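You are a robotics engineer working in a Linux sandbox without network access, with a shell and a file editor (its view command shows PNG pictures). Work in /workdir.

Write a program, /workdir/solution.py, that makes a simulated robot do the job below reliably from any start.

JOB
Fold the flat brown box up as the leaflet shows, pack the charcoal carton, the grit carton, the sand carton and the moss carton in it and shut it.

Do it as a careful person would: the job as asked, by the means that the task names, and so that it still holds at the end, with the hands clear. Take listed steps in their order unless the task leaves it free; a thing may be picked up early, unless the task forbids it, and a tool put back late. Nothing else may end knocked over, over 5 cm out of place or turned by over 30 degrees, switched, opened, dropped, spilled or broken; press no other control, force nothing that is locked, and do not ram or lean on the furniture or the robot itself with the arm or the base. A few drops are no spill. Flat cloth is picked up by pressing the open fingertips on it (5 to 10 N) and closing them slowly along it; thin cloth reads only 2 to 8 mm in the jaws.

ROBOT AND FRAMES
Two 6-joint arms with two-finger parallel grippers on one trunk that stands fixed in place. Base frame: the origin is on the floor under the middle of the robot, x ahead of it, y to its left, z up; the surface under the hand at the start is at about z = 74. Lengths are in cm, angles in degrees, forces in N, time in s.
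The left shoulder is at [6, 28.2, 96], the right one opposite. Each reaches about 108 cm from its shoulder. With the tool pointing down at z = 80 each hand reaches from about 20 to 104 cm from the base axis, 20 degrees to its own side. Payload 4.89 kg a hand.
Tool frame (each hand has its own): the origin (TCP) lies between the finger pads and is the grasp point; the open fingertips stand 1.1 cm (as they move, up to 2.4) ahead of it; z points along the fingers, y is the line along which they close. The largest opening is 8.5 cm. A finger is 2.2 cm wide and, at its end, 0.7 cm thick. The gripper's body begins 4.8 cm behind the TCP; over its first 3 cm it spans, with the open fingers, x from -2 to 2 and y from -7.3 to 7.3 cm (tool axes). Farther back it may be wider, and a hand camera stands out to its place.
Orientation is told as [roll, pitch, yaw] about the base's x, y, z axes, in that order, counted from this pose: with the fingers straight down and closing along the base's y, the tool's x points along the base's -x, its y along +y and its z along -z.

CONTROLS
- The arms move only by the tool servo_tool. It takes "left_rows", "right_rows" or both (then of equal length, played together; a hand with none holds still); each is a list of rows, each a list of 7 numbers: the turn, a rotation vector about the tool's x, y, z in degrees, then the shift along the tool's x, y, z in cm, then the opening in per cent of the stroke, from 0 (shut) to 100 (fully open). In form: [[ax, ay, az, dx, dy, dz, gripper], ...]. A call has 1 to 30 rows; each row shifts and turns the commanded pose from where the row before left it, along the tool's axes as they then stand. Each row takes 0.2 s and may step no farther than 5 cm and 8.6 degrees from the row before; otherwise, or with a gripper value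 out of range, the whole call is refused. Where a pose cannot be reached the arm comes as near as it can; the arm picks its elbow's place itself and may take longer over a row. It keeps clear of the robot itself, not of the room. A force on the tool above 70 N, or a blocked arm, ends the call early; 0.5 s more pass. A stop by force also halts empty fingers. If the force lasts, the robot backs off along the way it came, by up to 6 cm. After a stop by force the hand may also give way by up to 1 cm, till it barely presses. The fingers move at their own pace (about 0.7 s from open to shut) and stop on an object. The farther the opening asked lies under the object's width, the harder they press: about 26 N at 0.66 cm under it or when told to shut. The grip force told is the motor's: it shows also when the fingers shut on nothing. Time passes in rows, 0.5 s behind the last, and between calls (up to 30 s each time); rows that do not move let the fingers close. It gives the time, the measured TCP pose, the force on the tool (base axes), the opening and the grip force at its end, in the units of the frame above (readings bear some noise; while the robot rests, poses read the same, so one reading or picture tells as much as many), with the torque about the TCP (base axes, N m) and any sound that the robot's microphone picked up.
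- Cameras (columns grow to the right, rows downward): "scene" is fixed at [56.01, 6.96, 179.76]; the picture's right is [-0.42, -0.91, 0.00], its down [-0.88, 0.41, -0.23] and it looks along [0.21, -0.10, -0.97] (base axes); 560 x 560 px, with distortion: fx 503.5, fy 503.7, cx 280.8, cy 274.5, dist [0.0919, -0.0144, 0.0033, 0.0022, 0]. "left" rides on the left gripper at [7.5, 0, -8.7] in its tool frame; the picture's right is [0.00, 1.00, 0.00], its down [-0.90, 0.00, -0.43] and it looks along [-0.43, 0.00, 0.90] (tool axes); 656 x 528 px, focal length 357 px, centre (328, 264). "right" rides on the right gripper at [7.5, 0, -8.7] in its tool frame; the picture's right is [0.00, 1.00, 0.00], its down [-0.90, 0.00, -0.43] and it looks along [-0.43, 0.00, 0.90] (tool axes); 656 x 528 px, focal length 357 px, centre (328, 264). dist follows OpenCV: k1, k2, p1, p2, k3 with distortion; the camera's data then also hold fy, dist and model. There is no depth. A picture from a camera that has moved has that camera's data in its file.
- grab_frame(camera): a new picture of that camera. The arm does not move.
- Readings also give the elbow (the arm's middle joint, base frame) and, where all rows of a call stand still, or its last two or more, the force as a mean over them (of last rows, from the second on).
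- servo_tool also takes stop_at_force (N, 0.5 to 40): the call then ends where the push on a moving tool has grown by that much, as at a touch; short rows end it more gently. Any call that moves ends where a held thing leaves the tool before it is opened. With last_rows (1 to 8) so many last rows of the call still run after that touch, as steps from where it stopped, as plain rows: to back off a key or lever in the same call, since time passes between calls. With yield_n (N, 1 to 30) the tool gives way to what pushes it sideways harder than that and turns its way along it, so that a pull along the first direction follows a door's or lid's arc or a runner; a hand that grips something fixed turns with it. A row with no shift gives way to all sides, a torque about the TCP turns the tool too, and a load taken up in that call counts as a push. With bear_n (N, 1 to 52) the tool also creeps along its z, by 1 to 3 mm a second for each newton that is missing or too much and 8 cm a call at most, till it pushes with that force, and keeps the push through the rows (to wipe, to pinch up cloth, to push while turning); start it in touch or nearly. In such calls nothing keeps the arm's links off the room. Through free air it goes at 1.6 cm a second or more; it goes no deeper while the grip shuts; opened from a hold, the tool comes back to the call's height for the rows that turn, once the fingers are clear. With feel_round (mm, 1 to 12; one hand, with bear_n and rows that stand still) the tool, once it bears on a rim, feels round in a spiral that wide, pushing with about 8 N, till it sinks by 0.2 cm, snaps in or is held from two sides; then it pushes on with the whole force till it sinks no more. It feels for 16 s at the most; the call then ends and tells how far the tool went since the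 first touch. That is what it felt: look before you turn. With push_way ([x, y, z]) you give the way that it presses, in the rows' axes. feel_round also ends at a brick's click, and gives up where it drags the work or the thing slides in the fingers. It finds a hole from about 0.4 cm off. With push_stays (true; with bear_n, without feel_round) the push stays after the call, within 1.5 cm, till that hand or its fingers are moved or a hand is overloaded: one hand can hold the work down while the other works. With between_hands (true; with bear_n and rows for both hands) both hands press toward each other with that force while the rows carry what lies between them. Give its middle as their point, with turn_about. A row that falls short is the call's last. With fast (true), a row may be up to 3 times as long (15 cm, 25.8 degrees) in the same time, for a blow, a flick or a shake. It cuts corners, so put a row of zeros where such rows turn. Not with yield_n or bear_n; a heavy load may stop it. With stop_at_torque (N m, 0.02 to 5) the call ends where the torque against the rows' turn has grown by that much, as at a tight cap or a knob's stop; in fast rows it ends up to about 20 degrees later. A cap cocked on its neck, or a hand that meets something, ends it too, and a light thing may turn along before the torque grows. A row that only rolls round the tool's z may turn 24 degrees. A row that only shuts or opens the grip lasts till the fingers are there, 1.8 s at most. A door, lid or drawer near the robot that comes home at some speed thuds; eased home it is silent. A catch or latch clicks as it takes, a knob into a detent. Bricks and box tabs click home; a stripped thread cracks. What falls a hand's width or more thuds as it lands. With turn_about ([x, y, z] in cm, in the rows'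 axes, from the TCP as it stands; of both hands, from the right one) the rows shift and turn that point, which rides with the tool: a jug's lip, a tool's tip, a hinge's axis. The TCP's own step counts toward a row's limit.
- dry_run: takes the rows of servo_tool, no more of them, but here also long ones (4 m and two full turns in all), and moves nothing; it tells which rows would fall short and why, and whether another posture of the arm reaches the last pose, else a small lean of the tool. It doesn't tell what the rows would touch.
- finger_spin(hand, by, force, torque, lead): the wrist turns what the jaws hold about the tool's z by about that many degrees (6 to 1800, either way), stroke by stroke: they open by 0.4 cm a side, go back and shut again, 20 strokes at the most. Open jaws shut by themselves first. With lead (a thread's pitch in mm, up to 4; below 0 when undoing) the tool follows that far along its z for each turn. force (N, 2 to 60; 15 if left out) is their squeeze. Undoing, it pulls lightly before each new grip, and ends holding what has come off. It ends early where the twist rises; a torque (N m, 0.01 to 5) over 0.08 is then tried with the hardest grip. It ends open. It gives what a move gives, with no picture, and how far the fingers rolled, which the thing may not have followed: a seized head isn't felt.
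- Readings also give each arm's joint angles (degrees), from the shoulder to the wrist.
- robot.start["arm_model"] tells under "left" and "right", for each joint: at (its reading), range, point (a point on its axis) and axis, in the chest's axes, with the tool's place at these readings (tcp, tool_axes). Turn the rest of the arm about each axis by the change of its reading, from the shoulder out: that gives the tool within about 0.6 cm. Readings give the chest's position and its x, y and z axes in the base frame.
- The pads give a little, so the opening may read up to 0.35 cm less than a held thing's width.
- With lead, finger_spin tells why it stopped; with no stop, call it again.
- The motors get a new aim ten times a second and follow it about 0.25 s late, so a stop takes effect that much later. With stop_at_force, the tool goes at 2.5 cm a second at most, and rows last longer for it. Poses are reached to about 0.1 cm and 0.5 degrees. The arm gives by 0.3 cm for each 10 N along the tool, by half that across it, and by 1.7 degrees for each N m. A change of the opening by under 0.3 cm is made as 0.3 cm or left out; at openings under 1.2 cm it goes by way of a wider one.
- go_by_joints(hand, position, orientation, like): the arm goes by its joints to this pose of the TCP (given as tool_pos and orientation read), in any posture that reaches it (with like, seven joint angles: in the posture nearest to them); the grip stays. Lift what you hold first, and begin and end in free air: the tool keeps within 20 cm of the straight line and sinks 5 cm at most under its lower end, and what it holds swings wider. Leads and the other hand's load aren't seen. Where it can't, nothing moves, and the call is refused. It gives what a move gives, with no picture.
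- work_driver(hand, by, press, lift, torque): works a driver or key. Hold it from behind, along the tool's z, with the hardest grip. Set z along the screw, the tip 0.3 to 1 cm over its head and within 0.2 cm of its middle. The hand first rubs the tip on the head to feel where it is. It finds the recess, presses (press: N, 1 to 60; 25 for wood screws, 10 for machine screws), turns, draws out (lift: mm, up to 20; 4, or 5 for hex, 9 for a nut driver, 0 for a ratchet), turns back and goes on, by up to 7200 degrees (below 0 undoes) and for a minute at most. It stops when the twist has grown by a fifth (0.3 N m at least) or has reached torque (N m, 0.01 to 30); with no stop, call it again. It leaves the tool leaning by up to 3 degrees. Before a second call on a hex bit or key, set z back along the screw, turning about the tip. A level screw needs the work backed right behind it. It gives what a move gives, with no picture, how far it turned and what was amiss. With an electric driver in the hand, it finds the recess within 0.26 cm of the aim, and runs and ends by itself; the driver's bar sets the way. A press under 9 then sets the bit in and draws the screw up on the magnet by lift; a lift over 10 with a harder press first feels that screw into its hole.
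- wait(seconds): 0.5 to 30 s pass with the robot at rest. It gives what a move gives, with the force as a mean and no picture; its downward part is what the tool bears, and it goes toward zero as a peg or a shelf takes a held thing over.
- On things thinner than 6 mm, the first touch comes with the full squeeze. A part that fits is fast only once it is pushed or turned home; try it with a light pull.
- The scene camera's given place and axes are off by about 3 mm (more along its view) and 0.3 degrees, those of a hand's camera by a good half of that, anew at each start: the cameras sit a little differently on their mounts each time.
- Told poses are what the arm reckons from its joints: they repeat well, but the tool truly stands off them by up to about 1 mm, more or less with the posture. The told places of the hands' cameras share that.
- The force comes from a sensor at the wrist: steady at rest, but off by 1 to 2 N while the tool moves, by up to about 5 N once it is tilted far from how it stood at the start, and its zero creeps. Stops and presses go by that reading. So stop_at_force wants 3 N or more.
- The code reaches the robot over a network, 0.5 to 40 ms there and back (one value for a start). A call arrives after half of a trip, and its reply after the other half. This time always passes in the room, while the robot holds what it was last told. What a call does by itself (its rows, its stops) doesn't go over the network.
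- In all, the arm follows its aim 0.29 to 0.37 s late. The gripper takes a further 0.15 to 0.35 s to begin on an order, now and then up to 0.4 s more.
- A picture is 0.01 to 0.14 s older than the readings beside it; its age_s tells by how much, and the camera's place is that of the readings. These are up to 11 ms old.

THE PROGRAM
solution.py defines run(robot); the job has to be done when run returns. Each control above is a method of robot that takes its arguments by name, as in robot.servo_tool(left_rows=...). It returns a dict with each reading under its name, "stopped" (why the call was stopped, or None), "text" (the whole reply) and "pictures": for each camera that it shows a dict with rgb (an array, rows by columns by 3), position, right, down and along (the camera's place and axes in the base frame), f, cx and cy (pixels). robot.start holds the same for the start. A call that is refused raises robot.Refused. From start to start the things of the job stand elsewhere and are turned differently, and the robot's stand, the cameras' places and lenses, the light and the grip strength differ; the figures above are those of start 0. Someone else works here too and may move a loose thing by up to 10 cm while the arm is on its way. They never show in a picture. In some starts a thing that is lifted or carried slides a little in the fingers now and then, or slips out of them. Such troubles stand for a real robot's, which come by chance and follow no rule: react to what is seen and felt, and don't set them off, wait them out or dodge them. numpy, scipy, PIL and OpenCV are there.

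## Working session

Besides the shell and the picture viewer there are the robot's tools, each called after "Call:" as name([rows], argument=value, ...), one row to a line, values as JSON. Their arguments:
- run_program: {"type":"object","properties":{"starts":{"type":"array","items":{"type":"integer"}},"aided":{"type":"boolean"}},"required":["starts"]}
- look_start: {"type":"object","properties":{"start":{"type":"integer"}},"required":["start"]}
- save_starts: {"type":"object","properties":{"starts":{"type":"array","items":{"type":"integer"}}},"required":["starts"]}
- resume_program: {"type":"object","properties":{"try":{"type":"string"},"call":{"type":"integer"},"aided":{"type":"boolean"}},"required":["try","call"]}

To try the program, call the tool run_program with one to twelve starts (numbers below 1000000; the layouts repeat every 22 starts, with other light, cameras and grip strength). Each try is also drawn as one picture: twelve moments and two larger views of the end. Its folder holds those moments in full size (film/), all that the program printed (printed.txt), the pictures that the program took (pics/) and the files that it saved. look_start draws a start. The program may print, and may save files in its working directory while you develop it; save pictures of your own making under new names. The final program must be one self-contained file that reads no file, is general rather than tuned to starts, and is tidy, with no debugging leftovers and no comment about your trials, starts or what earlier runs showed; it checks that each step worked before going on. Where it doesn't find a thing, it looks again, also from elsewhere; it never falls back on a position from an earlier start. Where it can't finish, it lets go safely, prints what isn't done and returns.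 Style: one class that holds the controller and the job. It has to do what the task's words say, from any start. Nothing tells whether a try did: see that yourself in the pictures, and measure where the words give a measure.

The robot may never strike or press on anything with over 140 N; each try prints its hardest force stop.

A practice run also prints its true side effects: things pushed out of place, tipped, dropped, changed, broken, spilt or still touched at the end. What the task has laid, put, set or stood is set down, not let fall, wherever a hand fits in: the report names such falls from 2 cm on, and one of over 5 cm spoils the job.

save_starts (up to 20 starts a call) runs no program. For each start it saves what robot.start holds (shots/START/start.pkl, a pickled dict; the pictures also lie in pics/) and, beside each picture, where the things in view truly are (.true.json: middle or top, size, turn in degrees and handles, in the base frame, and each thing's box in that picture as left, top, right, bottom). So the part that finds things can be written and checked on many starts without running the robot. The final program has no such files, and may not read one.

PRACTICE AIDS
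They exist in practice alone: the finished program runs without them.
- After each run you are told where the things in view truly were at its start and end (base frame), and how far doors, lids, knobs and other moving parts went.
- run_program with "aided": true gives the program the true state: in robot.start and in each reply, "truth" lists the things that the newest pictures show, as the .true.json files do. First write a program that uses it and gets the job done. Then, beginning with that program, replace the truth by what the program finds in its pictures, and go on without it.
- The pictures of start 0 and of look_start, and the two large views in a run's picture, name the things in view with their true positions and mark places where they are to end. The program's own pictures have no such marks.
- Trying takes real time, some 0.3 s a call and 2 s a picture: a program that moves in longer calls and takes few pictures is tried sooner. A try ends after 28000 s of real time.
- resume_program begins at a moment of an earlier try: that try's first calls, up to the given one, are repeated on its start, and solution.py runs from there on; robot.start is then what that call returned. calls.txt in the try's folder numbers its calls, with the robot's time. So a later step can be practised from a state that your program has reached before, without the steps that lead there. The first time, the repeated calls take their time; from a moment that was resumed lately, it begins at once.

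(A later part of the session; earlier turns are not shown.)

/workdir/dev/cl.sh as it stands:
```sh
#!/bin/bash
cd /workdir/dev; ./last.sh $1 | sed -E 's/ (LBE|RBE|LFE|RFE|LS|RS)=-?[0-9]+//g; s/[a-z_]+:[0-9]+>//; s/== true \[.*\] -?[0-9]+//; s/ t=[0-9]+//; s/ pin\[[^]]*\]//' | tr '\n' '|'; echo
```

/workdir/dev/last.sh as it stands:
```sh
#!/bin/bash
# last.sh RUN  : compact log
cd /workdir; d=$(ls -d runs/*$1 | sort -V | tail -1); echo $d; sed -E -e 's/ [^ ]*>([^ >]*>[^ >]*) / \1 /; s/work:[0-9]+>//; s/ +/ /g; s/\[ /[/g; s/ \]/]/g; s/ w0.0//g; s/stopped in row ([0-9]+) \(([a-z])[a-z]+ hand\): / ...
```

Call:
run_program(starts=[5,9,10,12,13,14,16,18], aided=true)

```text
start 5: the program ran to its end; ended at 497 s after 247 calls; force stops 0; side effects: none; picture: runs/066_start5/film.png
truly, at the start (base frame, cm): flat brown box middle [79.3, -21.8, 74.1], turned 166.0 degrees; charcoal carton middle [70.5, 16.5, 75.0], turned 89.0 degrees; flat brown box inside top [79.2, -22.0, 74.3], turned 166.0 degrees; grit carton middle [64.4, -5.0, 75.0], turned -106.0 degrees; sand carton middle [87.1, 12.6, 75.0], turned -29.0 degrees; moss carton middle [76.8, 4.1, 75.0], turned 129.0 degrees; flat brown box lid middle [74.1, -43.3, 74.1], turned to 0.0 degrees (shut 90.0, open 0.0); flat brown box right lid wing middle [64.0, -41.3, 74.1], turned to 0.0 degrees (shut 90.0, open 0.0); flat brown box back wall middle [76.6, -32.8, 74.1], turned to -0.0 degrees (shut 90.0, open 0.0); flat brown box right back ear middle [65.6, -30.1, 74.1], turned to 0.0 degrees (shut 90.0, open 0.0); flat brown box lid flap middle [71.7, -53.4, 74.1], turned to 0.0 degrees (shut 90.0, open 0.0); flat brown box left lid wing middle [84.0, -46.1, 74.1], turned to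 0.0 degrees (shut 90.0, open 0.0); flat brown box left back ear middle [87.6, -35.4, 74.1], turned to 0.0 degrees (shut 90.0, open 0.0); finial middle [68.2, 23.4, 75.4], turned -90.0 degrees; finial middle [68.2, 28.0, 75.4], turned -90.0 degrees; flat brown box right side middle [68.3, -19.2, 74.1], turned to -0.0 degrees (shut 90.0, open 0.0)
truly, at the end (base frame, cm): flat brown box middle [69.6, -13.8, 74.1], turned -176.0 degrees; flat brown box lid middle [69.7, -14.5, 79.7], turned to 90.7 degrees (shut 90.0, open 0.0); flat brown box wall top middle [69.0, -5.4, 79.5], turned to 86.9 degrees (shut 90.0, open 0.0); flat brown box right lid wing middle [61.5, -14.7, 77.6], turned to 90.3 degrees (shut 90.0, open 0.0); flat brown box right side middle [61.0, -14.4, 76.8], turned to 90.2 degrees (shut 90.0, open 0.0); flat brown box lid flap middle [69.1, -6.3, 77.7], turned to 88.7 degrees (shut 90.0, open 0.0); flat brown box back wall middle [70.3, -22.5, 76.8], turned to 87.5 degrees (shut 90.0, open 0.0); flat brown box right back ear middle [64.6, -22.5, 76.8], turned to 89.5 degrees (shut 90.0, open 0.0); flat brown box left lid wing middle [77.8, -13.5, 77.6], turned to 91.7 degrees (shut 90.0, open 0.0); flat brown box inner wall middle [69.0, -5.8, 76.9], turned to 92.3 degrees (shut 90.0, open 0.0); flat brown box front wall middle [69.0, -5.1, 76.8], turned to 89.5 degrees (shut 90.0, open 0.0); flat brown box right front ear middle [63.3, -5.9, 76.8], turned to 89.6 degrees (shut 90.0, open 0.0); flat brown box left side middle [78.3, -13.1, 76.8], turned to 90.3 degrees (shut 90.0, open 0.0); leaflet middle [111.6, -29.3, 87.3], turned -80.0 degrees
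truly, parts that move: flat brown box lid turns from 90 (shut) to 0 (open) degrees: 0 at the start, -2 to 91.4 on the way, 90.7 at the end; flat brown box right lid wing turns from 90 (shut) to 0 (open) degrees: 0 at the start, 0 to 167.7 on the way, 90.3 at the end; flat brown box back wall turns from 90 (shut) to 0 (open) degrees: -0 at the start, -0.2 to 90.8 on the way, 87.5 at the end; flat brown box right back ear turns from 90 (shut) to 0 (open) degrees: 0 at the start, -78.8 to 165.3 on the way, 89.5 at the end; flat brown box lid flap turns from 90 (shut) to 0 (open) degrees: 0 at the start, 0 to 155.4 on the way, 88.7 at the end; flat brown box left lid wing turns from 90 (shut) to 0 (open) degrees: 0 at the start, 0 to 170.5 on the way, 91.7 at the end; flat brown box left back ear turns from 90 (shut) to 0 (open) degrees: 0 at the start, -78.9 to 167.9 on the way, 89.5 at the end; flat brown box right side turns from 90 (shut) to 0 (open) degrees: -0 at the start, -0.4 to 161.5 on the way, 90.2 at the end
The box is folded, packed and shut.

start 9: the program ran to its end; ended at 537 s after 265 calls; force stops 1, the hardest at 70 N; side effects: none; picture: runs/066_start9/film.png
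truly, at the start (base frame, cm): flat brown box middle [82.4, -18.9, 74.2], turned 178.0 degrees; charcoal carton middle [65.5, 31.4, 75.0], turned 60.0 degrees; flat brown box inside top [82.4, -19.1, 74.3], turned 178.0 degrees; grit carton middle [74.0, 20.6, 75.0], turned 60.0 degrees; sand carton middle [67.1, 1.4, 75.0], turned 22.0 degrees; moss carton middle [82.6, 22.4, 75.0], turned -56.0 degrees; finial middle [68.2, 38.4, 75.4], turned -90.0 degrees; corner post middle [81.8, 41.5, 81.9], turned -90.0 degrees; flat brown box right back ear middle [70.7, -29.7, 74.2], turned to -0.0 degrees (shut 90.0, open 0.0); finial middle [72.8, 38.4, 75.4], turned -90.0 degrees; flat brown box right side middle [71.1, -18.5, 74.2], turned to -0.0 degrees (shut 90.0, open 0.0); finial middle [68.2, 43.0, 75.4], turned -90.0 degrees; finial middle [72.8, 43.0, 75.4], turned -90.0 degrees; corner post middle [86.4, 41.5, 81.9], turned -90.0 degrees; flat brown box back wall middle [82.0, -30.2, 74.2], turned to -0.1 degrees (shut 90.0, open 0.0); flat brown box right lid wing middle [71.4, -41.0, 74.1], turned to -0.0 degrees (shut 90.0, open 0.0)
truly, at the end (base frame, cm): flat brown box middle [70.2, -13.6, 74.1], turned -175.0 degrees; flat brown box lid middle [70.2, -14.3, 79.7], turned to 90.7 degrees (shut 90.0, open 0.0); flat brown box wall top middle [69.5, -5.3, 79.5], turned to 87.6 degrees (shut 90.0, open 0.0); flat brown box right lid wing middle [62.1, -14.6, 77.7], turned to 90.3 degrees (shut 90.0, open 0.0); flat brown box right side middle [61.6, -14.3, 76.8], turned to 90.0 degrees (shut 90.0, open 0.0); flat brown box lid flap middle [69.6, -6.1, 77.8], turned to 88.8 degrees (shut 90.0, open 0.0); flat brown box back wall middle [70.9, -22.3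, 76.8], turned to 87.5 degrees (shut 90.0, open 0.0); flat brown box right back ear middle [65.2, -22.4, 76.8], turned to 89.5 degrees (shut 90.0, open 0.0); flat brown box left lid wing middle [78.3, -13.2, 77.7], turned to 92.2 degrees (shut 90.0, open 0.0); flat brown box inner wall middle [69.5, -5.6, 76.9], turned to 91.6 degrees (shut 90.0, open 0.0); flat brown box front wall middle [69.5, -4.9, 76.8], turned to 89.5 degrees (shut 90.0, open 0.0); flat brown box right front ear middle [63.8, -5.7, 76.8], turned to 89.6 degrees (shut 90.0, open 0.0); flat brown box left side middle [78.8, -12.9, 76.8], turned to 89.9 degrees (shut 90.0, open 0.0)
truly, parts that move: flat brown box right back ear turns from 90 (shut) to 0 (open) degrees: -0 at the start, -78.9 to 166.5 on the way, 89.5 at the end; flat brown box right side turns from 90 (shut) to 0 (open) degrees: -0 at the start, -0.6 to 161.2 on the way, 90 at the end; flat brown box back wall turns from 90 (shut) to 0 (open) degrees: -0.1 at the start, -0.2 to 90.9 on the way, 87.5 at the end; flat brown box right lid wing turns from 90 (shut) to 0 (open) degrees: -0 at the start, -0 to 168.4 on the way, 90.3 at the end; flat brown box lid turns from 90 (shut) to 0 (open) degrees: 0.1 at the start, -2.1 to 91.3 on the way, 90.7 at the end; flat brown box inner wall turns from 90 (shut) to 0 (open) degrees: 0 at the start, 0 to 109.9 on the way, 91.6 at the end; flat brown box lid flap turns from 90 (shut) to 0 (open) degrees: -0 at the start, -0 to 154.1 on the way, 88.8 at the end; flat brown box wall top turns from 90 (shut) to 0 (open) degrees: -0 at the start, -0 to 98.1 on the way, 87.6 at the end
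Setback: the right hand was held up (stopped in row 5 (left hand): the force on the tool passed its limit at 70 N (the readings are from after the stop); the commanded pose is now the measured one).
The box is folded, packed and shut.

start 10: the program ran to its end; ended at 492 s after 242 calls; force stops 0; side effects: none; picture: runs/066_start10/film.png
truly, at the start (base frame, cm): flat brown box middle [80.1, -17.9, 74.2], turned 179.0 degrees; charcoal carton middle [80.5, 20.7, 75.0], turned -110.0 degrees; flat brown box inside top [80.1, -18.1, 74.3], turned 179.0 degrees; grit carton middle [78.0, 6.9, 75.0], turned 168.0 degrees; sand carton middle [65.0, 9.1, 75.0], turned -124.0 degrees; moss carton middle [99.7, 16.5, 75.0], turned -89.0 degrees; finial middle [68.2, 33.4, 75.4], turned -90.0 degrees; corner post middle [81.8, 36.5, 81.9], turned -90.0 degrees; finial middle [68.2, 38.0, 75.4], turned -90.0 degrees; finial middle [72.8, 33.4, 75.4], turned -90.0 degrees; finial middle [72.8, 38.0, 75.4], turned -90.0 degrees; flat brown box right back ear middle [68.7, -29.0, 74.2], turned to -0.0 degrees (shut 90.0, open 0.0); corner post middle [86.4, 36.5, 81.9], turned -90.0 degrees; flat brown box right side middle [68.8, -17.8, 74.2], turned to -0.0 degrees (shut 90.0, open 0.0); flat brown box right lid wing middle [69.6, -40.2, 74.1], turned to -0.0 degrees (shut 90.0, open 0.0); corner post middle [91.0, 36.5, 81.9], turned -90.0 degrees
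truly, at the end (base frame, cm): flat brown box middle [70.2, -11.8, 74.1], turned -180.0 degrees; flat brown box lid middle [70.2, -12.5, 79.7], turned to 90.7 degrees (shut 90.0, open 0.0); flat brown box wall top middle [70.2, -3.5, 79.5], turned to 85.0 degrees (shut 90.0, open 0.0); flat brown box right lid wing middle [62.0, -12.2, 77.6], turned to 90.7 degrees (shut 90.0, open 0.0); flat brown box right side middle [61.5, -11.8, 76.8], turned to 89.8 degrees (shut 90.0, open 0.0); flat brown box lid flap middle [70.2, -4.3, 77.7], turned to 88.7 degrees (shut 90.0, open 0.0); flat brown box back wall middle [70.2, -20.6, 76.8], turned to 87.5 degrees (shut 90.0, open 0.0); flat brown box right back ear middle [64.5, -20.2, 76.8], turned to 89.5 degrees (shut 90.0, open 0.0); flat brown box left lid wing middle [78.3, -12.1, 77.6], turned to 92.5 degrees (shut 90.0, open 0.0); flat brown box inner wall middle [70.2, -3.8, 76.9], turned to 94.2 degrees (shut 90.0, open 0.0); flat brown box front wall middle [70.2, -3.1, 76.8], turned to 89.5 degrees (shut 90.0, open 0.0); flat brown box right front ear middle [64.4, -3.5, 76.8], turned to 89.6 degrees (shut 90.0, open 0.0); flat brown box left side middle [78.9, -11.8, 76.8], turned to 89.8 degrees (shut 90.0, open 0.0); leaflet middle [104.9, -13.9, 87.3], turned -88.0 degrees
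truly, parts that move: flat brown box right back ear turns from 90 (shut) to 0 (open) degrees: -0 at the start, -78.8 to 166.5 on the way, 89.5 at the end; flat brown box right side turns from 90 (shut) to 0 (open) degrees: -0 at the start, -0.5 to 161.3 on the way, 89.8 at the end; flat brown box right lid wing turns from 90 (shut) to 0 (open) degrees: -0 at the start, -0 to 168.4 on the way, 90.7 at the end; flat brown box lid turns from 90 (shut) to 0 (open) degrees: 0.1 at the start, -1.8 to 91.2 on the way, 90.7 at the end; flat brown box back wall turns from 90 (shut) to 0 (open) degrees: -0.1 at the start, -0.3 to 91 on the way, 87.5 at the end; flat brown box inner wall turns from 90 (shut) to 0 (open) degrees: 0 at the start, 0 to 109.2 on the way, 94.2 at the end; flat brown box wall top turns from 90 (shut) to 0 (open) degrees: -0 at the start, -0 to 96 on the way, 85 at the end; flat brown box lid flap turns from 90 (shut) to 0 (open) degrees: -0 at the start, -0 to 153.7 on the way, 88.7 at the end
The box is folded, packed and shut.

start 12: the program ran to its end; ended at 488 s after 235 calls; force stops 0; side effects: none; picture: runs/066_start12/film.png
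truly, at the start (base frame, cm): flat brown box middle [75.6, -23.9, 74.1], turned -152.0 degrees; charcoal carton middle [76.5, 4.8, 75.0], turned 45.0 degrees; flat brown box inside top [75.6, -24.0, 74.3], turned -152.0 degrees; grit carton middle [89.1, 4.7, 75.0], turned -86.0 degrees; sand carton middle [76.5, 17.3, 75.0], turned 6.0 degrees; moss carton middle [97.2, -4.0, 75.0], turned 22.0 degrees; flat brown box right back ear middle [70.9, -39.1, 74.1], turned to 0.0 degrees (shut 90.0, open 0.0); flat brown box right side middle [65.6, -29.2, 74.1], turned to 0.0 degrees (shut 90.0, open 0.0); flat brown box back wall middle [80.9, -33.9, 74.1], turned to -0.0 degrees (shut 90.0, open 0.0); flat brown box right lid wing middle [77.1, -48.5, 74.1], turned to 0.0 degrees (shut 90.0, open 0.0); corner post middle [81.8, 26.5, 81.9], turned -90.0 degrees; flat brown box lid middle [86.0, -43.4, 74.1], turned to 0.0 degrees (shut 90.0, open 0.0); flat brown box right front ear middle [60.3, -19.3, 74.1], turned to -0.0 degrees (shut 90.0, open 0.0); finial middle [68.2, 28.0, 75.4], turned -90.0 degrees; finial middle [72.8, 28.0, 75.4], turned -90.0 degrees; finial middle [68.2, 23.4, 75.4], turned -90.0 degrees
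truly, at the end (base frame, cm): flat brown box middle [69.5, -13.5, 74.1], turned -175.0 degrees; flat brown box lid middle [69.6, -14.2, 79.7], turned to 90.7 degrees (shut 90.0, open 0.0); flat brown box wall top middle [68.8, -5.2, 79.5], turned to 89.1 degrees (shut 90.0, open 0.0); flat brown box right lid wing middle [61.3, -14.5, 77.7], turned to 89.1 degrees (shut 90.0, open 0.0); flat brown box right side middle [60.9, -14.2, 76.8], turned to 89.8 degrees (shut 90.0, open 0.0); flat brown box lid flap middle [68.9, -6.0, 77.8], turned to 88.7 degrees (shut 90.0, open 0.0); flat brown box back wall middle [70.2, -22.2, 76.8], turned to 87.5 degrees (shut 90.0, open 0.0); flat brown box right back ear middle [64.5, -22.3, 76.8], turned to 89.5 degrees (shut 90.0, open 0.0); flat brown box left lid wing middle [77.7, -13.2, 77.7], turned to 90.3 degrees (shut 90.0, open 0.0); flat brown box inner wall middle [68.9, -5.5, 76.8], turned to 90.1 degrees (shut 90.0, open 0.0); flat brown box front wall middle [68.8, -4.8, 76.8], turned to 89.5 degrees (shut 90.0, open 0.0); flat brown box right front ear middle [63.1, -5.6, 76.8], turned to 89.6 degrees (shut 90.0, open 0.0); flat brown box left side middle [78.1, -12.8, 76.8], turned to 89.9 degrees (shut 90.0, open 0.0); finial middle [68.2, 23.4, 75.4], turned -90.0 degrees; finial middle [72.8, 23.4, 75.4], turned -90.0 degrees
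truly, parts that move: flat brown box right back ear turns from 90 (shut) to 0 (open) degrees: 0 at the start, -78.9 to 166.8 on the way, 89.5 at the end; flat brown box right side turns from 90 (shut) to 0 (open) degrees: 0 at the start, -0.4 to 161.2 on the way, 89.8 at the end; flat brown box back wall turns from 90 (shut) to 0 (open) degrees: -0 at the start, -0.2 to 91.2 on the way, 87.5 at the end; flat brown box right lid wing turns from 90 (shut) to 0 (open) degrees: 0 at the start, 0 to 165.6 on the way, 89.1 at the end; flat brown box lid turns from 90 (shut) to 0 (open) degrees: 0 at the start, -2.1 to 91.2 on the way, 90.7 at the end; flat brown box right front ear turns from 90 (shut) to 0 (open) degrees: -0 at the start, -78.9 to 166.4 on the way, 89.6 at the end; flat brown box inner wall turns from 90 (shut) to 0 (open) degrees: -0 at the start, -0 to 110.6 on the way, 90.1 at the end; flat brown box wall top turns from 90 (shut) to 0 (open) degrees: -0 at the start, -0 to 97.3 on the way, 89.1 at the end
The box is folded, packed and shut.

start 13: the program ran to its end; ended at 459 s after 218 calls; force stops 0; side effects: none; picture: runs/066_start13/film.png
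truly, at the start (base frame, cm): flat brown box middle [79.4, -14.2, 74.1], turned -149.0 degrees; charcoal carton middle [89.1, 8.3, 75.0], turned 163.0 degrees; flat brown box inside top [79.4, -14.3, 74.3], turned -149.0 degrees; grit carton middle [89.1, 20.1, 75.0], turned 18.0 degrees; sand carton middle [100.5, 17.2, 75.0], turned 0.0 degrees; moss carton middle [71.9, 21.3, 75.0], turned -76.0 degrees; finial middle [68.2, 38.0, 75.4], turned -90.0 degrees; finial middle [68.2, 33.4, 75.4], turned -90.0 degrees; finial middle [72.8, 38.0, 75.4], turned -90.0 degrees; finial middle [72.8, 33.4, 75.4], turned -90.0 degrees; corner post middle [81.8, 36.5, 81.9], turned -90.0 degrees; flat brown box right front ear middle [63.9, -10.2, 74.1], turned to -0.0 degrees (shut 90.0, open 0.0); flat brown box right side middle [69.6, -19.9, 74.1], turned to -0.0 degrees (shut 90.0, open 0.0); top frame middle [72.2, 52.2, 74.5], turned -90.0 degrees; corner post middle [86.4, 36.5, 81.9], turned -90.0 degrees; flat brown box right back ear middle [75.3, -29.6, 74.1], turned to 0.0 degrees (shut 90.0, open 0.0)
truly, at the end (base frame, cm): flat brown box middle [70.0, -7.5, 74.1], turned 180.0 degrees; flat brown box lid middle [70.0, -8.2, 79.7], turned to 90.8 degrees (shut 90.0, open 0.0); flat brown box wall top middle [70.0, 0.9, 79.5], turned to 87.9 degrees (shut 90.0, open 0.0); flat brown box right lid wing middle [61.8, -7.8, 77.6], turned to 90.9 degrees (shut 90.0, open 0.0); flat brown box right side middle [61.4, -7.4, 76.8], turned to 90.0 degrees (shut 90.0, open 0.0); flat brown box lid flap middle [70.0, 0.1, 77.7], turned to 88.6 degrees (shut 90.0, open 0.0); flat brown box back wall middle [70.0, -16.2, 76.8], turned to 87.5 degrees (shut 90.0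, open 0.0); flat brown box right back ear middle [64.3, -15.8, 76.8], turned to 89.5 degrees (shut 90.0, open 0.0); flat brown box left lid wing middle [78.1, -7.8, 77.6], turned to 91.9 degrees (shut 90.0, open 0.0); flat brown box inner wall middle [70.0, 0.5, 76.9], turned to 91.4 degrees (shut 90.0, open 0.0); flat brown box front wall middle [70.0, 1.2, 76.8], turned to 89.5 degrees (shut 90.0, open 0.0); flat brown box right front ear middle [64.3, 0.9, 76.8], turned to 89.6 degrees (shut 90.0, open 0.0); flat brown box left side middle [78.7, -7.5, 76.8], turned to 90.0 degrees (shut 90.0, open 0.0)
truly, parts that move: flat brown box right front ear turns from 90 (shut) to 0 (open) degrees: -0 at the start, -44 to 164.7 on the way, 89.6 at the end; flat brown box right side turns from 90 (shut) to 0 (open) degrees: -0 at the start, -0.2 to 161.3 on the way, 90 at the end; flat brown box right back ear turns from 90 (shut) to 0 (open) degrees: 0 at the start, -78.9 to 165.3 on the way, 89.5 at the end; flat brown box right lid wing turns from 90 (shut) to 0 (open) degrees: 0 at the start, -0.2 to 169.6 on the way, 90.9 at the end; flat brown box inner wall turns from 90 (shut) to 0 (open) degrees: -0 at the start, -0.5 to 109.6 on the way, 91.4 at the end; flat brown box wall top turns from 90 (shut) to 0 (open) degrees: -0 at the start, -0 to 97.5 on the way, 87.9 at the end; flat brown box left front ear turns from 90 (shut) to 0 (open) degrees: -0 at the start, -78.8 to 167.6 on the way, 89.6 at the end; flat brown box front wall turns from 90 (shut) to 0 (open) degrees: -0 at the start, -0.1 to 90.7 on the way, 89.5 at the end
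The box is folded, packed and shut.

start 14: the program ran to its end; ended at 481 s after 226 calls; force stops 0; side effects: none; picture: runs/066_start14/film.png
truly, at the start (base frame, cm): flat brown box middle [79.9, -12.8, 74.1], turned 163.0 degrees; charcoal carton middle [65.7, 4.9, 75.0], turned -163.0 degrees; flat brown box inside top [79.9, -13.0, 74.3], turned 163.0 degrees; grit carton middle [65.9, 15.0, 75.0], turned -28.0 degrees; sand carton middle [82.9, 14.9, 75.0], turned 45.0 degrees; moss carton middle [95.4, 14.9, 75.0], turned 51.0 degrees; corner post middle [81.8, 36.5, 81.9], turned -90.0 degrees; finial middle [68.2, 33.4, 75.4], turned -90.0 degrees; finial middle [72.8, 33.4, 75.4], turned -90.0 degrees; finial middle [68.2, 38.0, 75.4], turned -90.0 degrees; finial middle [72.8, 38.0, 75.4], turned -90.0 degrees; corner post middle [86.4, 36.5, 81.9], turned -90.0 degrees; corner post middle [91.0, 36.5, 81.9], turned -90.0 degrees; flat brown box right lid wing middle [63.5, -31.2, 74.1], turned to 0.0 degrees (shut 90.0, open 0.0); post holder middle [88.7, 36.5, 75.1], turned -90.0 degrees; flat brown box right back ear middle [65.8, -20.2, 74.1], turned to 0.0 degrees (shut 90.0, open 0.0)
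truly, at the end (base frame, cm): flat brown box middle [69.7, -5.9, 74.1], turned -179.0 degrees; flat brown box lid middle [69.7, -6.7, 79.7], turned to 90.5 degrees (shut 90.0, open 0.0); flat brown box wall top middle [69.6, 2.4, 79.5], turned to 87.0 degrees (shut 90.0, open 0.0); flat brown box right lid wing middle [61.5, -6.3, 77.7], turned to 90.3 degrees (shut 90.0, open 0.0); flat brown box lid flap middle [69.6, 1.6, 77.8], turned to 88.9 degrees (shut 90.0, open 0.0); flat brown box right side middle [61.0, -6.0, 76.8], turned to 89.6 degrees (shut 90.0, open 0.0); flat brown box back wall middle [69.8, -14.7, 76.8], turned to 87.5 degrees (shut 90.0, open 0.0); flat brown box right back ear middle [64.1, -14.3, 76.8], turned to 89.5 degrees (shut 90.0, open 0.0); flat brown box left lid wing middle [77.9, -6.2, 77.7], turned to 91.5 degrees (shut 90.0, open 0.0); flat brown box inner wall middle [69.6, 2.0, 76.9], turned to 92.2 degrees (shut 90.0, open 0.0); flat brown box front wall middle [69.6, 2.7, 76.8], turned to 89.5 degrees (shut 90.0, open 0.0); flat brown box right front ear middle [63.9, 2.3, 76.8], turned to 89.6 degrees (shut 90.0, open 0.0); flat brown box left side middle [78.4, -5.9, 76.8], turned to 89.9 degrees (shut 90.0, open 0.0)
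truly, parts that move: flat brown box right lid wing turns from 90 (shut) to 0 (open) degrees: 0 at the start, 0 to 168.2 on the way, 90.3 at the end; flat brown box right back ear turns from 90 (shut) to 0 (open) degrees: 0 at the start, -78.9 to 164.9 on the way, 89.5 at the end; flat brown box lid turns from 90 (shut) to 0 (open) degrees: 0 at the start, -2.3 to 91.1 on the way, 90.5 at the end; flat brown box lid flap turns from 90 (shut) to 0 (open) degrees: 0 at the start, 0 to 153.6 on the way, 88.9 at the end; flat brown box right front ear turns from 90 (shut) to 0 (open) degrees: -0 at the start, -78.9 to 164.6 on the way, 89.6 at the end; flat brown box left lid wing turns from 90 (shut) to 0 (open) degrees: 0 at the start, 0 to 170.3 on the way, 91.5 at the end; flat brown box back wall turns from 90 (shut) to 0 (open) degrees: -0 at the start, -0.2 to 91.1 on the way, 87.5 at the end; flat brown box inner wall turns from 90 (shut) to 0 (open) degrees: -0 at the start, -0 to 109.3 on the way, 92.2 at the end
The box is folded, packed and shut.

start 16: the program ran to its end; ended at 448 s after 267 calls; force stops 0; side effects: none; picture: runs/066_start16/film.png
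truly, at the start (base frame, cm): flat brown box middle [84.3, -21.4, 74.1], turned -164.0 degrees; charcoal carton middle [81.0, 21.8, 75.0], turned 58.0 degrees; flat brown box inside top [84.4, -21.6, 74.3], turned -164.0 degrees; grit carton middle [100.2, 4.5, 75.0], turned -124.0 degrees; sand carton middle [84.1, 13.8, 75.0], turned 9.0 degrees; moss carton middle [74.4, 10.2, 75.0], turned 6.0 degrees; flat brown box right side middle [73.4, -24.5, 74.1], turned to -0.0 degrees (shut 90.0, open 0.0); flat brown box right front ear middle [70.4, -13.6, 74.1], turned to -0.0 degrees (shut 90.0, open 0.0); flat brown box right back ear middle [76.4, -35.3, 74.1], turned to 0.0 degrees (shut 90.0, open 0.0); finial middle [73.2, 28.4, 75.4], turned -90.0 degrees; finial middle [73.2, 33.0, 75.4], turned -90.0 degrees; finial middle [77.8, 28.4, 75.4], turned -90.0 degrees; flat brown box front wall middle [81.3, -10.5, 74.1], turned to -0.0 degrees (shut 90.0, open 0.0); finial middle [77.8, 33.0, 75.4], turned -90.0 degrees; flat brown box wall top middle [80.5, -7.6, 74.1], turned to -0.0 degrees (shut 90.0, open 0.0); flat brown box inner wall middle [79.7, -4.8, 74.1], turned to -0.0 degrees (shut 90.0, open 0.0)
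truly, at the end (base frame, cm): flat brown box middle [74.8, -9.0, 74.1], turned 179.0 degrees; charcoal carton middle [77.9, -12.7, 75.3], turned 89.0 degrees; flat brown box inside top [74.8, -9.1, 74.3], turned 179.0 degrees; grit carton middle [91.8, -22.1, 75.0], turned -125.0 degrees; sand carton middle [84.1, 13.8, 75.0], turned 9.0 degrees; moss carton middle [74.4, 10.2, 75.0], turned 6.0 degrees; flat brown box lid flap middle [74.3, -37.9, 82.9], turned to 81.2 degrees (shut 90.0, open 0.0); flat brown box right lid wing middle [66.2, -30.0, 80.4], turned to 89.4 degrees (shut 90.0, open 0.0); flat brown box left lid wing middle [82.6, -30.3, 80.4], turned to 90.4 degrees (shut 90.0, open 0.0); flat brown box lid middle [74.5, -30.4, 78.3], turned to -2.0 degrees (shut 90.0, open 0.0); flat brown box wall top middle [75.0, -0.6, 79.5], turned to 86.5 degrees (shut 90.0, open 0.0); flat brown box front wall middle [75.0, -0.3, 76.8], turned to 89.5 degrees (shut 90.0, open 0.0); flat brown box inner wall middle [75.0, -1.0, 76.9], turned to 92.7 degrees (shut 90.0, open 0.0); flat brown box right front ear middle [69.2, -0.5, 76.8], turned to 89.6 degrees (shut 90.0, open 0.0); corner post middle [86.8, 31.5, 81.9], turned -90.0 degrees; flat brown box right back ear middle [69.0, -17.3, 76.8], turned to 87.3 degrees (shut 90.0, open 0.0)
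truly, parts that move: flat brown box right side turns from 90 (shut) to 0 (open) degrees: -0 at the start, -0.6 to 161.2 on the way, 89.9 at the end; flat brown box right front ear turns from 90 (shut) to 0 (open) degrees: -0 at the start, -78.9 to 163.6 on the way, 89.6 at the end; flat brown box right back ear turns from 90 (shut) to 0 (open) degrees: 0 at the start, -78.9 to 164.2 on the way, 87.3 at the end; flat brown box front wall turns from 90 (shut) to 0 (open) degrees: -0 at the start, -0 to 90.5 on the way, 89.5 at the end; flat brown box wall top turns from 90 (shut) to 0 (open) degrees: -0 at the start, -0 to 97.4 on the way, 86.5 at the end; flat brown box inner wall turns from 90 (shut) to 0 (open) degrees: -0 at the start, -0 to 109.5 on the way, 92.7 at the end; flat brown box right lid wing turns from 90 (shut) to 0 (open) degrees: 0 at the start, -0.2 to 166.2 on the way, 89.4 at the end; flat brown box back wall turns from 90 (shut) to 0 (open) degrees: -0 at the start, -0.2 to 90.6 on the way, 19.3 at the end
Setback: the box and the cartons were not all found.
Setback: the box and the cartons were not all found.
Setback: the box and the cartons were not all found.
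Setback: the box and the cartons were not all found.
Not done: packing the cartons, shutting the lid.

start 18: the program ran to its end; ended at 396 s after 187 calls; force stops 0; side effects: none; picture: runs/066_start18/film.png
truly, at the start (base frame, cm): flat brown box middle [76.5, -12.6, 74.2], turned -164.0 degrees; charcoal carton middle [69.4, 27.1, 75.0], turned 163.0 degrees; flat brown box inside top [76.6, -12.8, 74.3], turned -164.0 degrees; grit carton middle [75.4, 13.1, 75.0], turned 120.0 degrees; sand carton middle [95.3, 8.2, 75.0], turned -163.0 degrees; moss carton middle [102.7, 16.0, 75.0], turned -178.0 degrees; finial middle [68.2, 33.4, 75.4], turned -90.0 degrees; finial middle [72.8, 33.4, 75.4], turned -90.0 degrees; finial middle [68.2, 38.0, 75.4], turned -90.0 degrees; corner post middle [81.8, 36.5, 81.9], turned -90.0 degrees; flat brown box right side middle [65.6, -15.6, 74.2], turned to -0.0 degrees (shut 90.0, open 0.0); finial middle [72.8, 38.0, 75.4], turned -90.0 degrees; flat brown box right back ear middle [68.7, -26.5, 74.2], turned to -0.0 degrees (shut 90.0, open 0.0); flat brown box back wall middle [79.6, -23.5, 74.2], turned to -0.1 degrees (shut 90.0, open 0.0); corner post middle [86.4, 36.5, 81.9], turned -90.0 degrees; flat brown box right front ear middle [62.6, -4.8, 74.2], turned to 0.0 degrees (shut 90.0, open 0.0)
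truly, at the end (base frame, cm): flat brown box middle [70.2, -23.1, 74.1], turned -177.0 degrees; charcoal carton middle [69.4, 27.1, 75.0], turned 163.0 degrees; flat brown box inside top [70.2, -23.2, 74.3], turned -177.0 degrees; grit carton middle [75.4, 13.1, 75.0], turned 120.0 degrees; sand carton middle [95.3, 8.2, 75.0], turned -163.0 degrees; moss carton middle [102.7, 16.0, 75.0], turned -178.0 degrees; flat brown box inner wall middle [69.6, -12.6, 79.8], turned to 69.4 degrees (shut 90.0, open 0.0); flat brown box wall top middle [69.5, -10.4, 78.1], turned to 35.7 degrees (shut 90.0, open 0.0); flat brown box left front ear middle [75.4, -14.5, 76.8], turned to 91.2 degrees (shut 90.0, open 0.0); flat brown box right back ear middle [64.9, -31.7, 76.8], turned to 89.3 degrees (shut 90.0, open 0.0); flat brown box front wall middle [69.6, -12.4, 76.0], turned to 42.5 degrees (shut 90.0, open 0.0); flat brown box left back ear middle [76.3, -31.1, 76.8], turned to 88.9 degrees (shut 90.0, open 0.0); flat brown box right front ear middle [64.1, -15.0, 76.8], turned to 89.5 degrees (shut 90.0, open 0.0); flat brown box right side middle [61.6, -23.5, 76.8], turned to 90.5 degrees (shut 90.0, open 0.0); flat brown box left side middle [78.8, -22.6, 76.8], turned to 90.5 degrees (shut 90.0, open 0.0); flat brown box back wall middle [70.8, -34.4, 74.2], turned to 0.2 degrees (shut 90.0, open 0.0)
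truly, parts that move: flat brown box right side turns from 90 (shut) to 0 (open) degrees: -0 at the start, -0.4 to 161.3 on the way, 90.5 at the end; flat brown box right back ear turns from 90 (shut) to 0 (open) degrees: -0 at the start, -78.8 to 167.4 on the way, 89.3 at the end; flat brown box back wall turns from 90 (shut) to 0 (open) degrees: -0.1 at the start, -0.1 to 0.4 on the way, 0.2 at the end; flat brown box right front ear turns from 90 (shut) to 0 (open) degrees: 0 at the start, -78.9 to 166.5 on the way, 89.5 at the end; flat brown box right lid wing turns from 90 (shut) to 0 (open) degrees: -0 at the start, -0 to 0.6 on the way, 0.4 at the end; flat brown box inner wall turns from 90 (shut) to 0 (open) degrees: 0 at the start, 0 to 121.6 on the way, 69.4 at the end; flat brown box lid turns from 90 (shut) to 0 (open) degrees: 0.1 at the start, -0.2 to 0.1 on the way, -0.2 at the end; flat brown box wall top turns from 90 (shut) to 0 (open) degrees: -0 at the start, -0 to 73.4 on the way, 35.7 at the end
Setback: a panel's edge could not be lifted.
Setback: a panel's edge could not be lifted.
Setback: the tabs did not click home.
Setback: the tabs did not click home.
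Not done: raising the front wall and rolling it over till its tabs click, making room for the lid, raising the back wall, folding the wings and the flap in, packing the cartons, shutting the lid.
```

```bash
cd /workdir/dev; ./last.sh 066_start18 | sed -n '/fold_ear/,$p' | sed -E 's/ (LBE|RBE|LFE|RFE|LS|RS)=-?[0-9]+//g' | tail -n +14 | cut -c1-150 | head -90
```

```text
49 t=121 pin:816>press:231 r [0.06 -3.38 2.82] F[-0.9 2.2 0.3] 
50 t=122 pin:816>press:232 r [0.07 -3.36 1.43] F[-1.4 1.9 0.2] 
51 t=124 pin:816>press:233 r [0.11 -3.38 0.88] F[-10.1 4.9 35.3] 
 BOX True [69.29 -16.1 2.57] true [69.3, -16.2, 74.1] 3
54 t=126 fold_ears:907>fold_ear:895 l [13.62 9.75 1.13] F[1.4 -0.7 0.6] pin[-10 5 36] 
55 t=133 fold_ears:907>fold_ear:896 l [6.67 4.61 2.46] F[-0.4 -0.4 -0.6] pin[-9 5 35] 
56 t=135 fold_ears:907>fold_ear:897 l [4.44 7.79 8.43] F[0.6 -0.7 -1.4] pin[-6 5 34] 
57 t=137 fold_ears:907>fold_ear:895 l [-13.71 9.65 1.02] F[-2.1 -0.1 2.3] pin[-5 5 35] 
58 t=142 fold_ears:907>fold_ear:896 l [-6.59 4.63 2.36] F[1.5 -0.8 -0.9] pin[-6 5 34] 
59 t=144 fold_ears:907>fold_ear:897 l [-4.38 7.74 8.47] F[-0.3 -1.6 -0.7] pin[-5 5 34] 
60 t=146 fold_ears:908>inspect:822 l [-2.01 15.99 18.91] F[-0.3 -1.7 -0.7] pin[-5 4 34] 
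 BOX False [69.29 -16.1 2.57] true [69.4, -16.2, 74.1] 3
 STANDS far front ear True 0.61
 STANDS near front ear True 0.68
 == true [69.4, -16.2, 74.1] 3
62 t=149 raise_front_wall:918>lift_edge:842 l [-0.03 21.03 -0.03] F[-2.8 2.2 8.6] pin[-4 5 34] 
63 t=150 raise_front_wall:918>lift_edge:845 l [0.07 20.24 -0.02] F[-0.8 6.2 8.3] pin[-4 5 34] 
64 t=152 raise_front_wall:918>lift_edge:845 l [0.07 20.16 -0.01] F[-2.1 13.4 9.3] pin[-4 4 33] 
65 t=155 raise_front_wall:918>lift_edge:852 l [0.12 16.56 5.03] F[1.5 2.4 2.1] pin[-4 3 34] 
66 t=157 raise_front_wall:918>lift_edge:842 l [0.01 21.07 0.01] F[-2.9 2.5 7.6] pin[-4 3 33] 
67 t=159 raise_front_wall:918>lift_edge:845 l [0.06 20.33 -0.01] F[-2. 9.5 9.2] pin[-4 3 33] 
68 t=160 raise_front_wall:918>lift_edge:845 l [0.09 20.26 -0.01] F[-2.4 17.8 10.2] pin[-3 1 32] 
69 t=164 raise_front_wall:918>lift_edge:852 l [0.01 16.54 4.98] F[0.8 2.6 -0.2] pin[-4 1 34] 
70 t=165 raise_front_wall:918>lift_edge:842 l [-0.03 20.99 -0.02] F[-2.1 0.6 8.1] pin[-5 -1 33] 
71 t=167 raise_front_wall:918>lift_edge:845 l [0.09 20.2 -0.01] F[-1.1 7.5 8.9] pin[-5 -1 33] 
72 t=168 raise_front_wall:918>lift_edge:845 l [0.1 20.16 -0.01] F[-2.4 18.5 10.1] pin[-4 -2 33] 
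73 t=172 raise_front_wall:918>lift_edge:852 l [0.04 16.47 5.] F[0.7 2.1 0.6] pin[-5 -1 34] 
PRINT Setback: a panel's edge could not be lifted.
74 t=174 withdraw:1055>release:244 r [0.19 -3.41 7.28] F[-0.1 2.2 -0.2] 
75 t=177 attempt:1074>withdraw:1057 l [-0.07 16.42 4.96] F[-0.6 -0.9 -1.1] w1.2 
76 t=178 attempt:1074>withdraw:1058 l [-0.04 16.42 23.84] F[-0.4 -0.9 -1.1] w1.2 
77 t=180 attempt:1074>withdraw:1057 r [0.19 -3.41 7.28] F[-0.1 2.4 -0.2] w1.2 
78 t=181 attempt:1074>withdraw:1058 r [0.17 -3.45 24.38] F[-0.6 1.7 -0.6] w1.2 
79 t=185 find_things:602>survey:567 l [5.54 19.87 38.74] F[-0.2 -0.5 -0.4] w8.52 r [3.69 -26.26 38.82] F[0.3 0.5 -0.4] w8.52 
 BOX True [69.64 -19.41 2.47] true [69.5, -19.4, 74.2] 3 IW=2 WT=27
 CARTONS True charcoal [69.43 27.04 -19.5] e[0.03 -0.06] grit [75.35 13.07 -57.] e[-0.05 -0.03] sand [95.04 8.17 16.5] e[-0.26 -0.03] moss [102.58 15.
83 t=189 roll_front_wall:936>pin:815 l [1.02 18.01 19.83] F[0.7 -0.8 -0.4] 
84 t=193 pin:816>press:231 r [-0.1 -3.48 2.58] F[-0.6 2. 0.] 
85 t=194 pin:816>press:232 r [-0.1 -3.51 1.16] F[-0.6 2.6 0.5] 
86 t=196 pin:816>press:233 r [-0.07 -3.49 0.9] F[-8.6 4.2 33.7] 
 BOX True [69.63 -19.88 2.67] true [69.6, -19.4, 74.1] 3 IW=2 WT=27
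89 t=199 raise_front_wall:918>lift_edge:842 l [-0.09 21.13 0.] F[-2.3 1.5 7.9] pin[-9 5 36] 
90 t=200 raise_front_wall:918>lift_edge:845 l [0.01 20.61 0.01] F[-2. 16.7 8.5] pin[-7 1 34] 
91 t=204 raise_front_wall:918>lift_edge:852 l [-0.08 16.89 5.03] F[0.4 1.6 0.3] pin[-7 1 35] 
92 t=206 raise_front_wall:918>lift_edge:842 l [-0.09 21.14 -0.01] F[-2.5 0.8 8.2] pin[-6 1 35] 
93 t=207 raise_front_wall:918>lift_edge:845 l [-0.03 20.56 0.] F[-2. 14.5 8.9] pin[-6 1 34] 
94 t=211 raise_front_wall:918>lift_edge:852 l [-0.09 16.89 4.94] F[0.7 1.7 1.2] pin[-6 1 35] 
95 t=213 raise_front_wall:918>lift_edge:842 l [-0.11 21.21 -0.02] F[-3.5 1.7 8.1] pin[-5 1 34] 
96 t=214 raise_front_wall:918>lift_edge:845 l [0.01 20.53 0.01] F[-0.8 11.3 8.3] pin[-5 -0 35] 
97 t=216 raise_front_wall:918>lift_edge:845 l [-0.01 20.46 0.01] F[-2.7 18.2 11.1] pin[-5 -0 34] 
98 t=219 raise_front_wall:918>lift_edge:852 l [-0.09 16.72 4.95] F[-0.2 2. 0.7] pin[-5 -0 35] 
PRINT Setback: a panel's edge could not be lifted.
99 t=222 withdraw:1055>release:244 r [0.02 -2.95 7.33] F[-0.6 2. -0.3] 
100 t=223 attempt:1074>withdraw:1057 l [-0.02 16.66 4.84] F[-0.2 0.1 -0.6] w1.2 
101 t=225 attempt:1074>withdraw:1058 l [-0.02 16.67 23.78] F[-0.3 -0.6 0.2] w1.2 
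102 t=226 attempt:1074>withdraw:1057 r [0.02 -2.94 7.32] F[-0.3 2.1 -0.5] w1.2 
103 t=228 attempt:1074>withdraw:1058 r [-0.02 -2.97 24.42] F[-0.5 2.1 -0.5] w1.2 
104 t=231 find_things:602>survey:567 l [4.83 20.22 38.69] F[-1. -0.1 -0.3] w8.48 r [3.25 -26.15 38.95] F[0.1 0.5 0.3] w8.52 
 BOX True [69.91 -22.95 2.31] true [69.8, -22.9, 74.2] 3 IW=2 WT=31
 CARTONS False charcoal [69.43 27.04 -19.5] e[0.03 -0.06] grit [75.35 13.07 -57.] e[-0.05 -0.03] sand [95.04 8.17 16.5] e[-0.26 -0.03] moss [102.58 15
108 t=235 find_things:602>survey:567 l [-2.66 32.33 38.66] F[0.9 -1. -0.4] w8.48 r [-4.92 -25.72 38.92] F[0. 0.1 -0.1] w8.52 
 BOX True [69.81 -22.92 2.45] true [69.8, -22.9, 74.2] 3 IW=2 WT=31
 CARTONS True charcoal [69.15 27.13 -19.5] e[-0.25 0.03] grit [75.3 13.13 -60.] e[-0.1 0.03] sand [95.03 8.27 16.5] e[-0.27 0.07] moss [102.58 15.92 1
112 t=240 roll_front_wall:936>pin:815 l [0.96 18.15 19.81] F[-0.7 -0.4 0.6] 
113 t=244 pin:816>press:231 r [-0.03 -3.55 2.59] F[-0.6 2.6 0.3] 
114 t=245 pin:816>press:232 r [-0.08 -3.49 1.29] F[-1.4 2.5 0.2] 
115 t=246 pin:816>press:233 r [-0.07 -3.52 0.91] F[-9.2 3.7 34.4] 
 BOX True [69.94 -23.62 2.61] true [69.8, -22.9, 74.1] 3 IW=2 WT=31
118 t=249 raise_front_wall:918>lift_edge:842 l [-0.07 21.22 -0.02] F[-0.1 -0.9 7.4] pin[-8 4 33] 
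119 t=250 raise_front_wall:918>lift_edge:845 l [0.09 20.7 0.03] F[-2. 16. 9.5] pin[-10 0 35] 
120 t=254 raise_front_wall:918>lift_edge:852 l [-0.11 17.01 4.93] F[-0.9 2.9 1.1] pin[-6 1 36] 
121 t=259 roll_front_wall:942>raise_front_wall:920 l [-4.51 21.77 0.44] F[0.5 -1.7 -1.1] pin[-6 1 36] 
122 t=261 roll_front_wall:942>raise_front_wall:922 l [-4.43 15.85 1.46] F[-0.1 3.4 0.5] pin[-6 1 35] 
123 t=265 roll_front_wall:942>raise_front_wall:923 l [-4.44 8.33 6.38] F[0.6 2.4 0.7] pin[-6 1 35] 
 == true [70.0, -23.1, 74.1] 3 FW=91 IW=4 WT=46
125 t=270 fold_front_wall:972>roll_front_wall:945 l [-4.37 6.48 4.62] F[-3.6 8.7 13.7] w5.64 pin[-5 1 34] 
126 t=271 fold_front_wall:972>roll_front_wall:948 l [-4.38 6.56 4.09] F[-1.5 9.2 16.1] w5.6 pin[-5 0 34] 
127 t=272 fold_front_wall:972>roll_front_wall:948 l [-4.38 6.71 3.7] F[-2.7 10. 18.3] w5.24 pin[-5 1 34] 
128 t=274 fold_front_wall:972>roll_front_wall:948 l [-4.37 6.96 2.43] F[0.1 7.3 7.2] w4.64 pin[-6 0 35] 
129 t=276 fold_front_wall:972>roll_front_wall:948 l [-4.37 7.22 2.05] F[0.7 6.7 7.6] w4.12 pin[-5 -0 35] 
130 t=277 fold_front_wall:972>roll_front_wall:948 l [-4.39 7.53 1.61] F[0.2 7. 8.2] w3.48 pin[-5 0 35] 
131 t=279 fold_front_wall:972>roll_front_wall:948 l [-4.37 8.21 1.42] F[-1.8 17.7 11.7] w2.08 pin[-4 -1 34] 
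132 t=281 fold_front_wall:972>roll_front_wall:952 l [-4.4 8.31 1.33] F[2. 5.5 0.5] w1.88 pin[-5 -0 35] 
133 t=282 fold_front_wall:972>roll_front_wall:952 l [-4.39 8.55 1.29] F[3.2 4.3 -3.] w1.44 pin[-5 -1 35] 
134 t=284 fold_front_wall:972>roll_front_wall:952 l [-4.42 8.75 1.33] F[1.1 7.9 -2.1] w0.92 pin[-5 -1 35] 
 == true [70.0, -23.1, 74.1] 3 IW=112 WT=68
136 t=286 fold_front_wall:973>lock_tabs:962 l [-4.42 8.76 1.33] F[-0.2 -2.4 13.] w0.92 pin[-4 -1 35] 
137 t=287 fold_front_wall:973>lock_tabs:962 l [-4.51 8.89 0.47] F[-1.9 -2.7 1.] w1.36 pin[-4 -1 35] 
138 t=289 fold_front_wall:973>lock_tabs:962 l [-4.48 8.85 0.57] F[1.5 -2.4 1.6] w2.68 pin[-4 -1 35] 
139 t=290 fold_front_wall:973>lock_tabs:963 l [-4.45 8.95 6.68] F[-0.2 0.1 -0.6] w2.64 pin[-4 0 35] 
```

```bash
cd /workdir/dev && ./last.sh 066_start16 | sed -n '/pack:/,$p' | sed -E 's/ (LBE|RBE|LFE|RFE|LS|RS|IW|WT|LF|LLW|RLW|L|FW|BW)=-?[0-9]+//g' | cut -c1-200 | head -50
```

```text
161 t=343 pack:778>shift_carton:715 l [-0.29 33.96 39.09] F[-0. -0.3 -0.1] w8.53 
162 t=348 shift_carton:716>pick:673 r [21.41 7.68 9.01] F[1.4 -1.6 -0.9] w6.24 
164 t=349 shift_carton:716>pick:680 r [25.22 13.39 4.4] F[0.8 -1.2 -2.] w6.24 
165 t=351 shift_carton:716>pick:681 r [25.25 13.47 1.91] F[0.7 -0.6 -1.7] w6.24 
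166 t=352 shift_carton:716>pick:683 r [25.41 13.66 1.67] F[0.4 -1.1 -0.9] w4.4 
167 t=356 shift_carton:718>carry:702 r [17.01 -13.12 4.61] F[1.5 -0.1 -2.7] w4.4 
168 t=358 shift_carton:718>carry:703 r [17.02 -13.1 1.68] F[1.3 -0.6 -1.4] w4.4 STOP7r touch
169 t=360 shift_carton:720>let_go:707 r [16.95 -13.21 1.83] F[1. -1. -1.6] w5.52 
170 t=361 shift_carton:720>let_go:709 r [16.91 -13.19 8.77] F[1.2 -0.8 -1.9] w5.52 
171 t=365 pack:778>shift_carton:722 r [-0.8 -25.96 38.] F[0.9 0.2 0.2] w5.52 
172 t=367 find_things:602>survey:567 l [-0.39 19.97 39.07] F[-0.4 0. 0.2] w8.53 r [-0.81 -25.94 38.95] F[0.7 -0.5 0.6] w8.53 
 BOX True [74.73 -8.99 -0.79] true [74.8, -9.0, 74.1] -1
 CARTONS False charcoal [77.86 -12.76 -90.] e[-0.04 -0.06] grit [100.01 4.57 55.5] e[8.21 26.67] sand [83.89 13.76 10.5] e[-0.21 -0.04] moss [74.34 10.04 6.] e[-0.06 -0.16]
176 t=370 find_things:602>survey:567 l [-9.03 31.82 39.05] F[-0.5 -0.7 0.] w8.53 r [-8.42 -26.1 38.94] F[0.3 0.1 0.6] w8.53 
 BOX True [74.74 -8.97 -0.76] true [74.8, -9.0, 74.1] -1
 CARTONS False charcoal [77.86 -12.76 -90.] e[-0.04 -0.06] grit [100.01 4.57 55.5] e[8.21 26.67] sand [83.89 13.76 10.5] e[-0.21 -0.04] moss [74.34 10.04 6.] e[-0.06 -0.16]
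180 t=374 find_things:602>survey:567 l [0.18 11.72 39.12] F[-0. 0.1 0.] w8.53 r [3.55 -25.95 38.91] F[0.2 -0.7 0.4] w8.53 
 BOX True [74.74 -9. -0.84] true [74.8, -9.0, 74.1] -1
 CARTONS False charcoal [77.86 -12.76 -90.] e[-0.04 -0.06] grit [100.01 4.57 55.5] e[8.21 26.67] sand [83.89 13.76 10.5] e[-0.21 -0.04] moss [74.34 10.04 6.] e[-0.06 -0.16]
184 t=378 find_things:602>survey:567 l [-14.84 21.69 39.05] F[0.6 0. 0.] w8.53 r [-14.43 -26.18 38.87] F[0.5 -0.3 0.3] w8.53 
 BOX True [74.69 -8.93 -0.7] true [74.8, -9.0, 74.1] -1
 CARTONS False charcoal [77.86 -12.76 -90.] e[-0.04 -0.06] grit [100.01 4.57 55.5] e[8.21 26.67] sand [83.89 13.76 10.5] e[-0.21 -0.04] moss [74.34 10.04 6.] e[-0.06 -0.16]
188 t=381 find_things:602>survey:567 l [-0.79 19.92 38.99] F[-0.5 0.2 -0.6] w8.53 r [-0.44 -25.95 38.91] F[0.5 -0.2 -0.3] w8.53 
 BOX True [74.73 -8.98 -0.79] true [74.8, -9.0, 74.1] -1
 CARTONS False charcoal [77.86 -12.76 -90.] e[-0.04 -0.06] grit [100.01 4.57 55.5] e[8.21 26.67] sand [83.89 13.76 10.5] e[-0.21 -0.04] moss [74.34 10.04 6.] e[-0.06 -0.16]
PRINT Setback: the box and the cartons were not all found.
192 t=384 attempt:1074>withdraw:1057 l [-0.87 19.98 39.] F[-0.4 0.2 -0.6] w8.53 
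193 t=384 attempt:1074>withdraw:1058 l [-0.87 19.97 39.] F[-0.4 0.2 -0.7] w8.53 
194 t=385 attempt:1074>withdraw:1057 r [-0.44 -25.91 38.91] F[0.3 -0.4 -0.2] w8.53 
195 t=386 attempt:1074>withdraw:1058 r [-0.44 -25.91 38.91] F[0.4 -0.3 -0.1] w8.53 
196 t=388 find_things:602>survey:567 l [-0.87 19.97 39.] F[-0.6 0.3 -0.6] w8.53 r [-0.44 -25.91 38.91] F[0.3 -0.2 -0.2] w8.53 
 BOX True [74.74 -8.98 -0.8] true [74.8, -9.0, 74.1] -1
 CARTONS False charcoal [77.86 -12.76 -90.] e[-0.04 -0.06] grit [100.01 4.57 55.5] e[8.21 26.67] sand [83.89 13.76 10.5] e[-0.21 -0.04] moss [74.34 10.04 6.] e[-0.06 -0.16]
200 t=391 find_things:602>survey:567 l [-8.97 31.82 39.09] F[0.4 -0.3 0.3] w8.53 r [-8.4 -26.09 38.89] F[0.5 0.2 0.5] w8.53 
 BOX True [74.76 -8.95 -0.76] true [74.8, -9.0, 74.1] -1
 CARTONS False charcoal [77.86 -12.76 -90.] e[-0.04 -0.06] grit [100.01 4.57 55.5] e[8.21 26.67] sand [83.89 13.76 10.5] e[-0.21 -0.04] moss [74.34 10.04 6.] e[-0.06 -0.16]
204 t=395 find_things:602>survey:567 l [0.15 11.7 39.03] F[0.1 0. -0.3] w8.53 r [3.49 -25.9 38.93] F[0.4 -0.2 0.4] w8.53 
 BOX True [74.72 -9.01 -0.78] true [74.8, -9.0, 74.1] -1
 CARTONS False charcoal [77.86 -12.76 -90.] e[-0.04 -0.06] grit [100.01 4.57 55.5] e[8.21 26.67] sand [83.89 13.76 10.5] e[-0.21 -0.04] moss [74.34 10.04 6.] e[-0.06 -0.16]
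208 t=398 find_things:602>survey:567 l [-14.79 21.73 39.05] F[-0.1 -0.4 -0.6] w8.53 r [-14.4 -26.12 38.85] F[0.5 -0.8 -0.6] w8.53 
 BOX True [74.69 -8.96 -0.74] true [74.8, -9.0, 74.1] -1
 CARTONS False charcoal [77.86 -12.76 -90.] e[-0.04 -0.06] grit [100.01 4.57 55.5] e[8.21 26.67] sand [83.89 13.76 10.5] e[-0.21 -0.04] moss [74.34 10.04 6.] e[-0.06 -0.16]
212 t=402 find_things:602>survey:567 l [-0.77 19.93 39.02] F[0.1 -0.1 -0.6] w8.53 r [-0.42 -25.94 38.95] F[0.7 -0.6 -0.1] w8.53 
 BOX True [74.71 -8.99 -0.81] true [74.8, -9.0, 74.1] -1
 CARTONS False charcoal [77.86 -12.76 -90.] e[-0.04 -0.06] grit [100.01 4.57 55.5] e[8.21 26.67] sand [83.89 13.76 10.5] e[-0.21 -0.04] moss [74.34 10.04 6.] e[-0.06 -0.16]
PRINT Setback: the box and the cartons were not all found.
216 t=404 attempt:1074>withdraw:1057 l [-0.84 19.96 39.01] F[0.4 -0.1 -0.7] w8.53 
217 t=405 attempt:1074>withdraw:1058 l [-0.83 19.96 39.01] F[0.2 -0.3 -0.8] w8.53 
218 t=406 attempt:1074>withdraw:1057 r [-0.4 -25.93 38.91] F[0.4 -0.6 0.7] w8.53 
219 t=407 attempt:1074>withdraw:1058 r [-0.4 -25.93 38.91] F[0.3 -0.7 0.4] w8.53 
```

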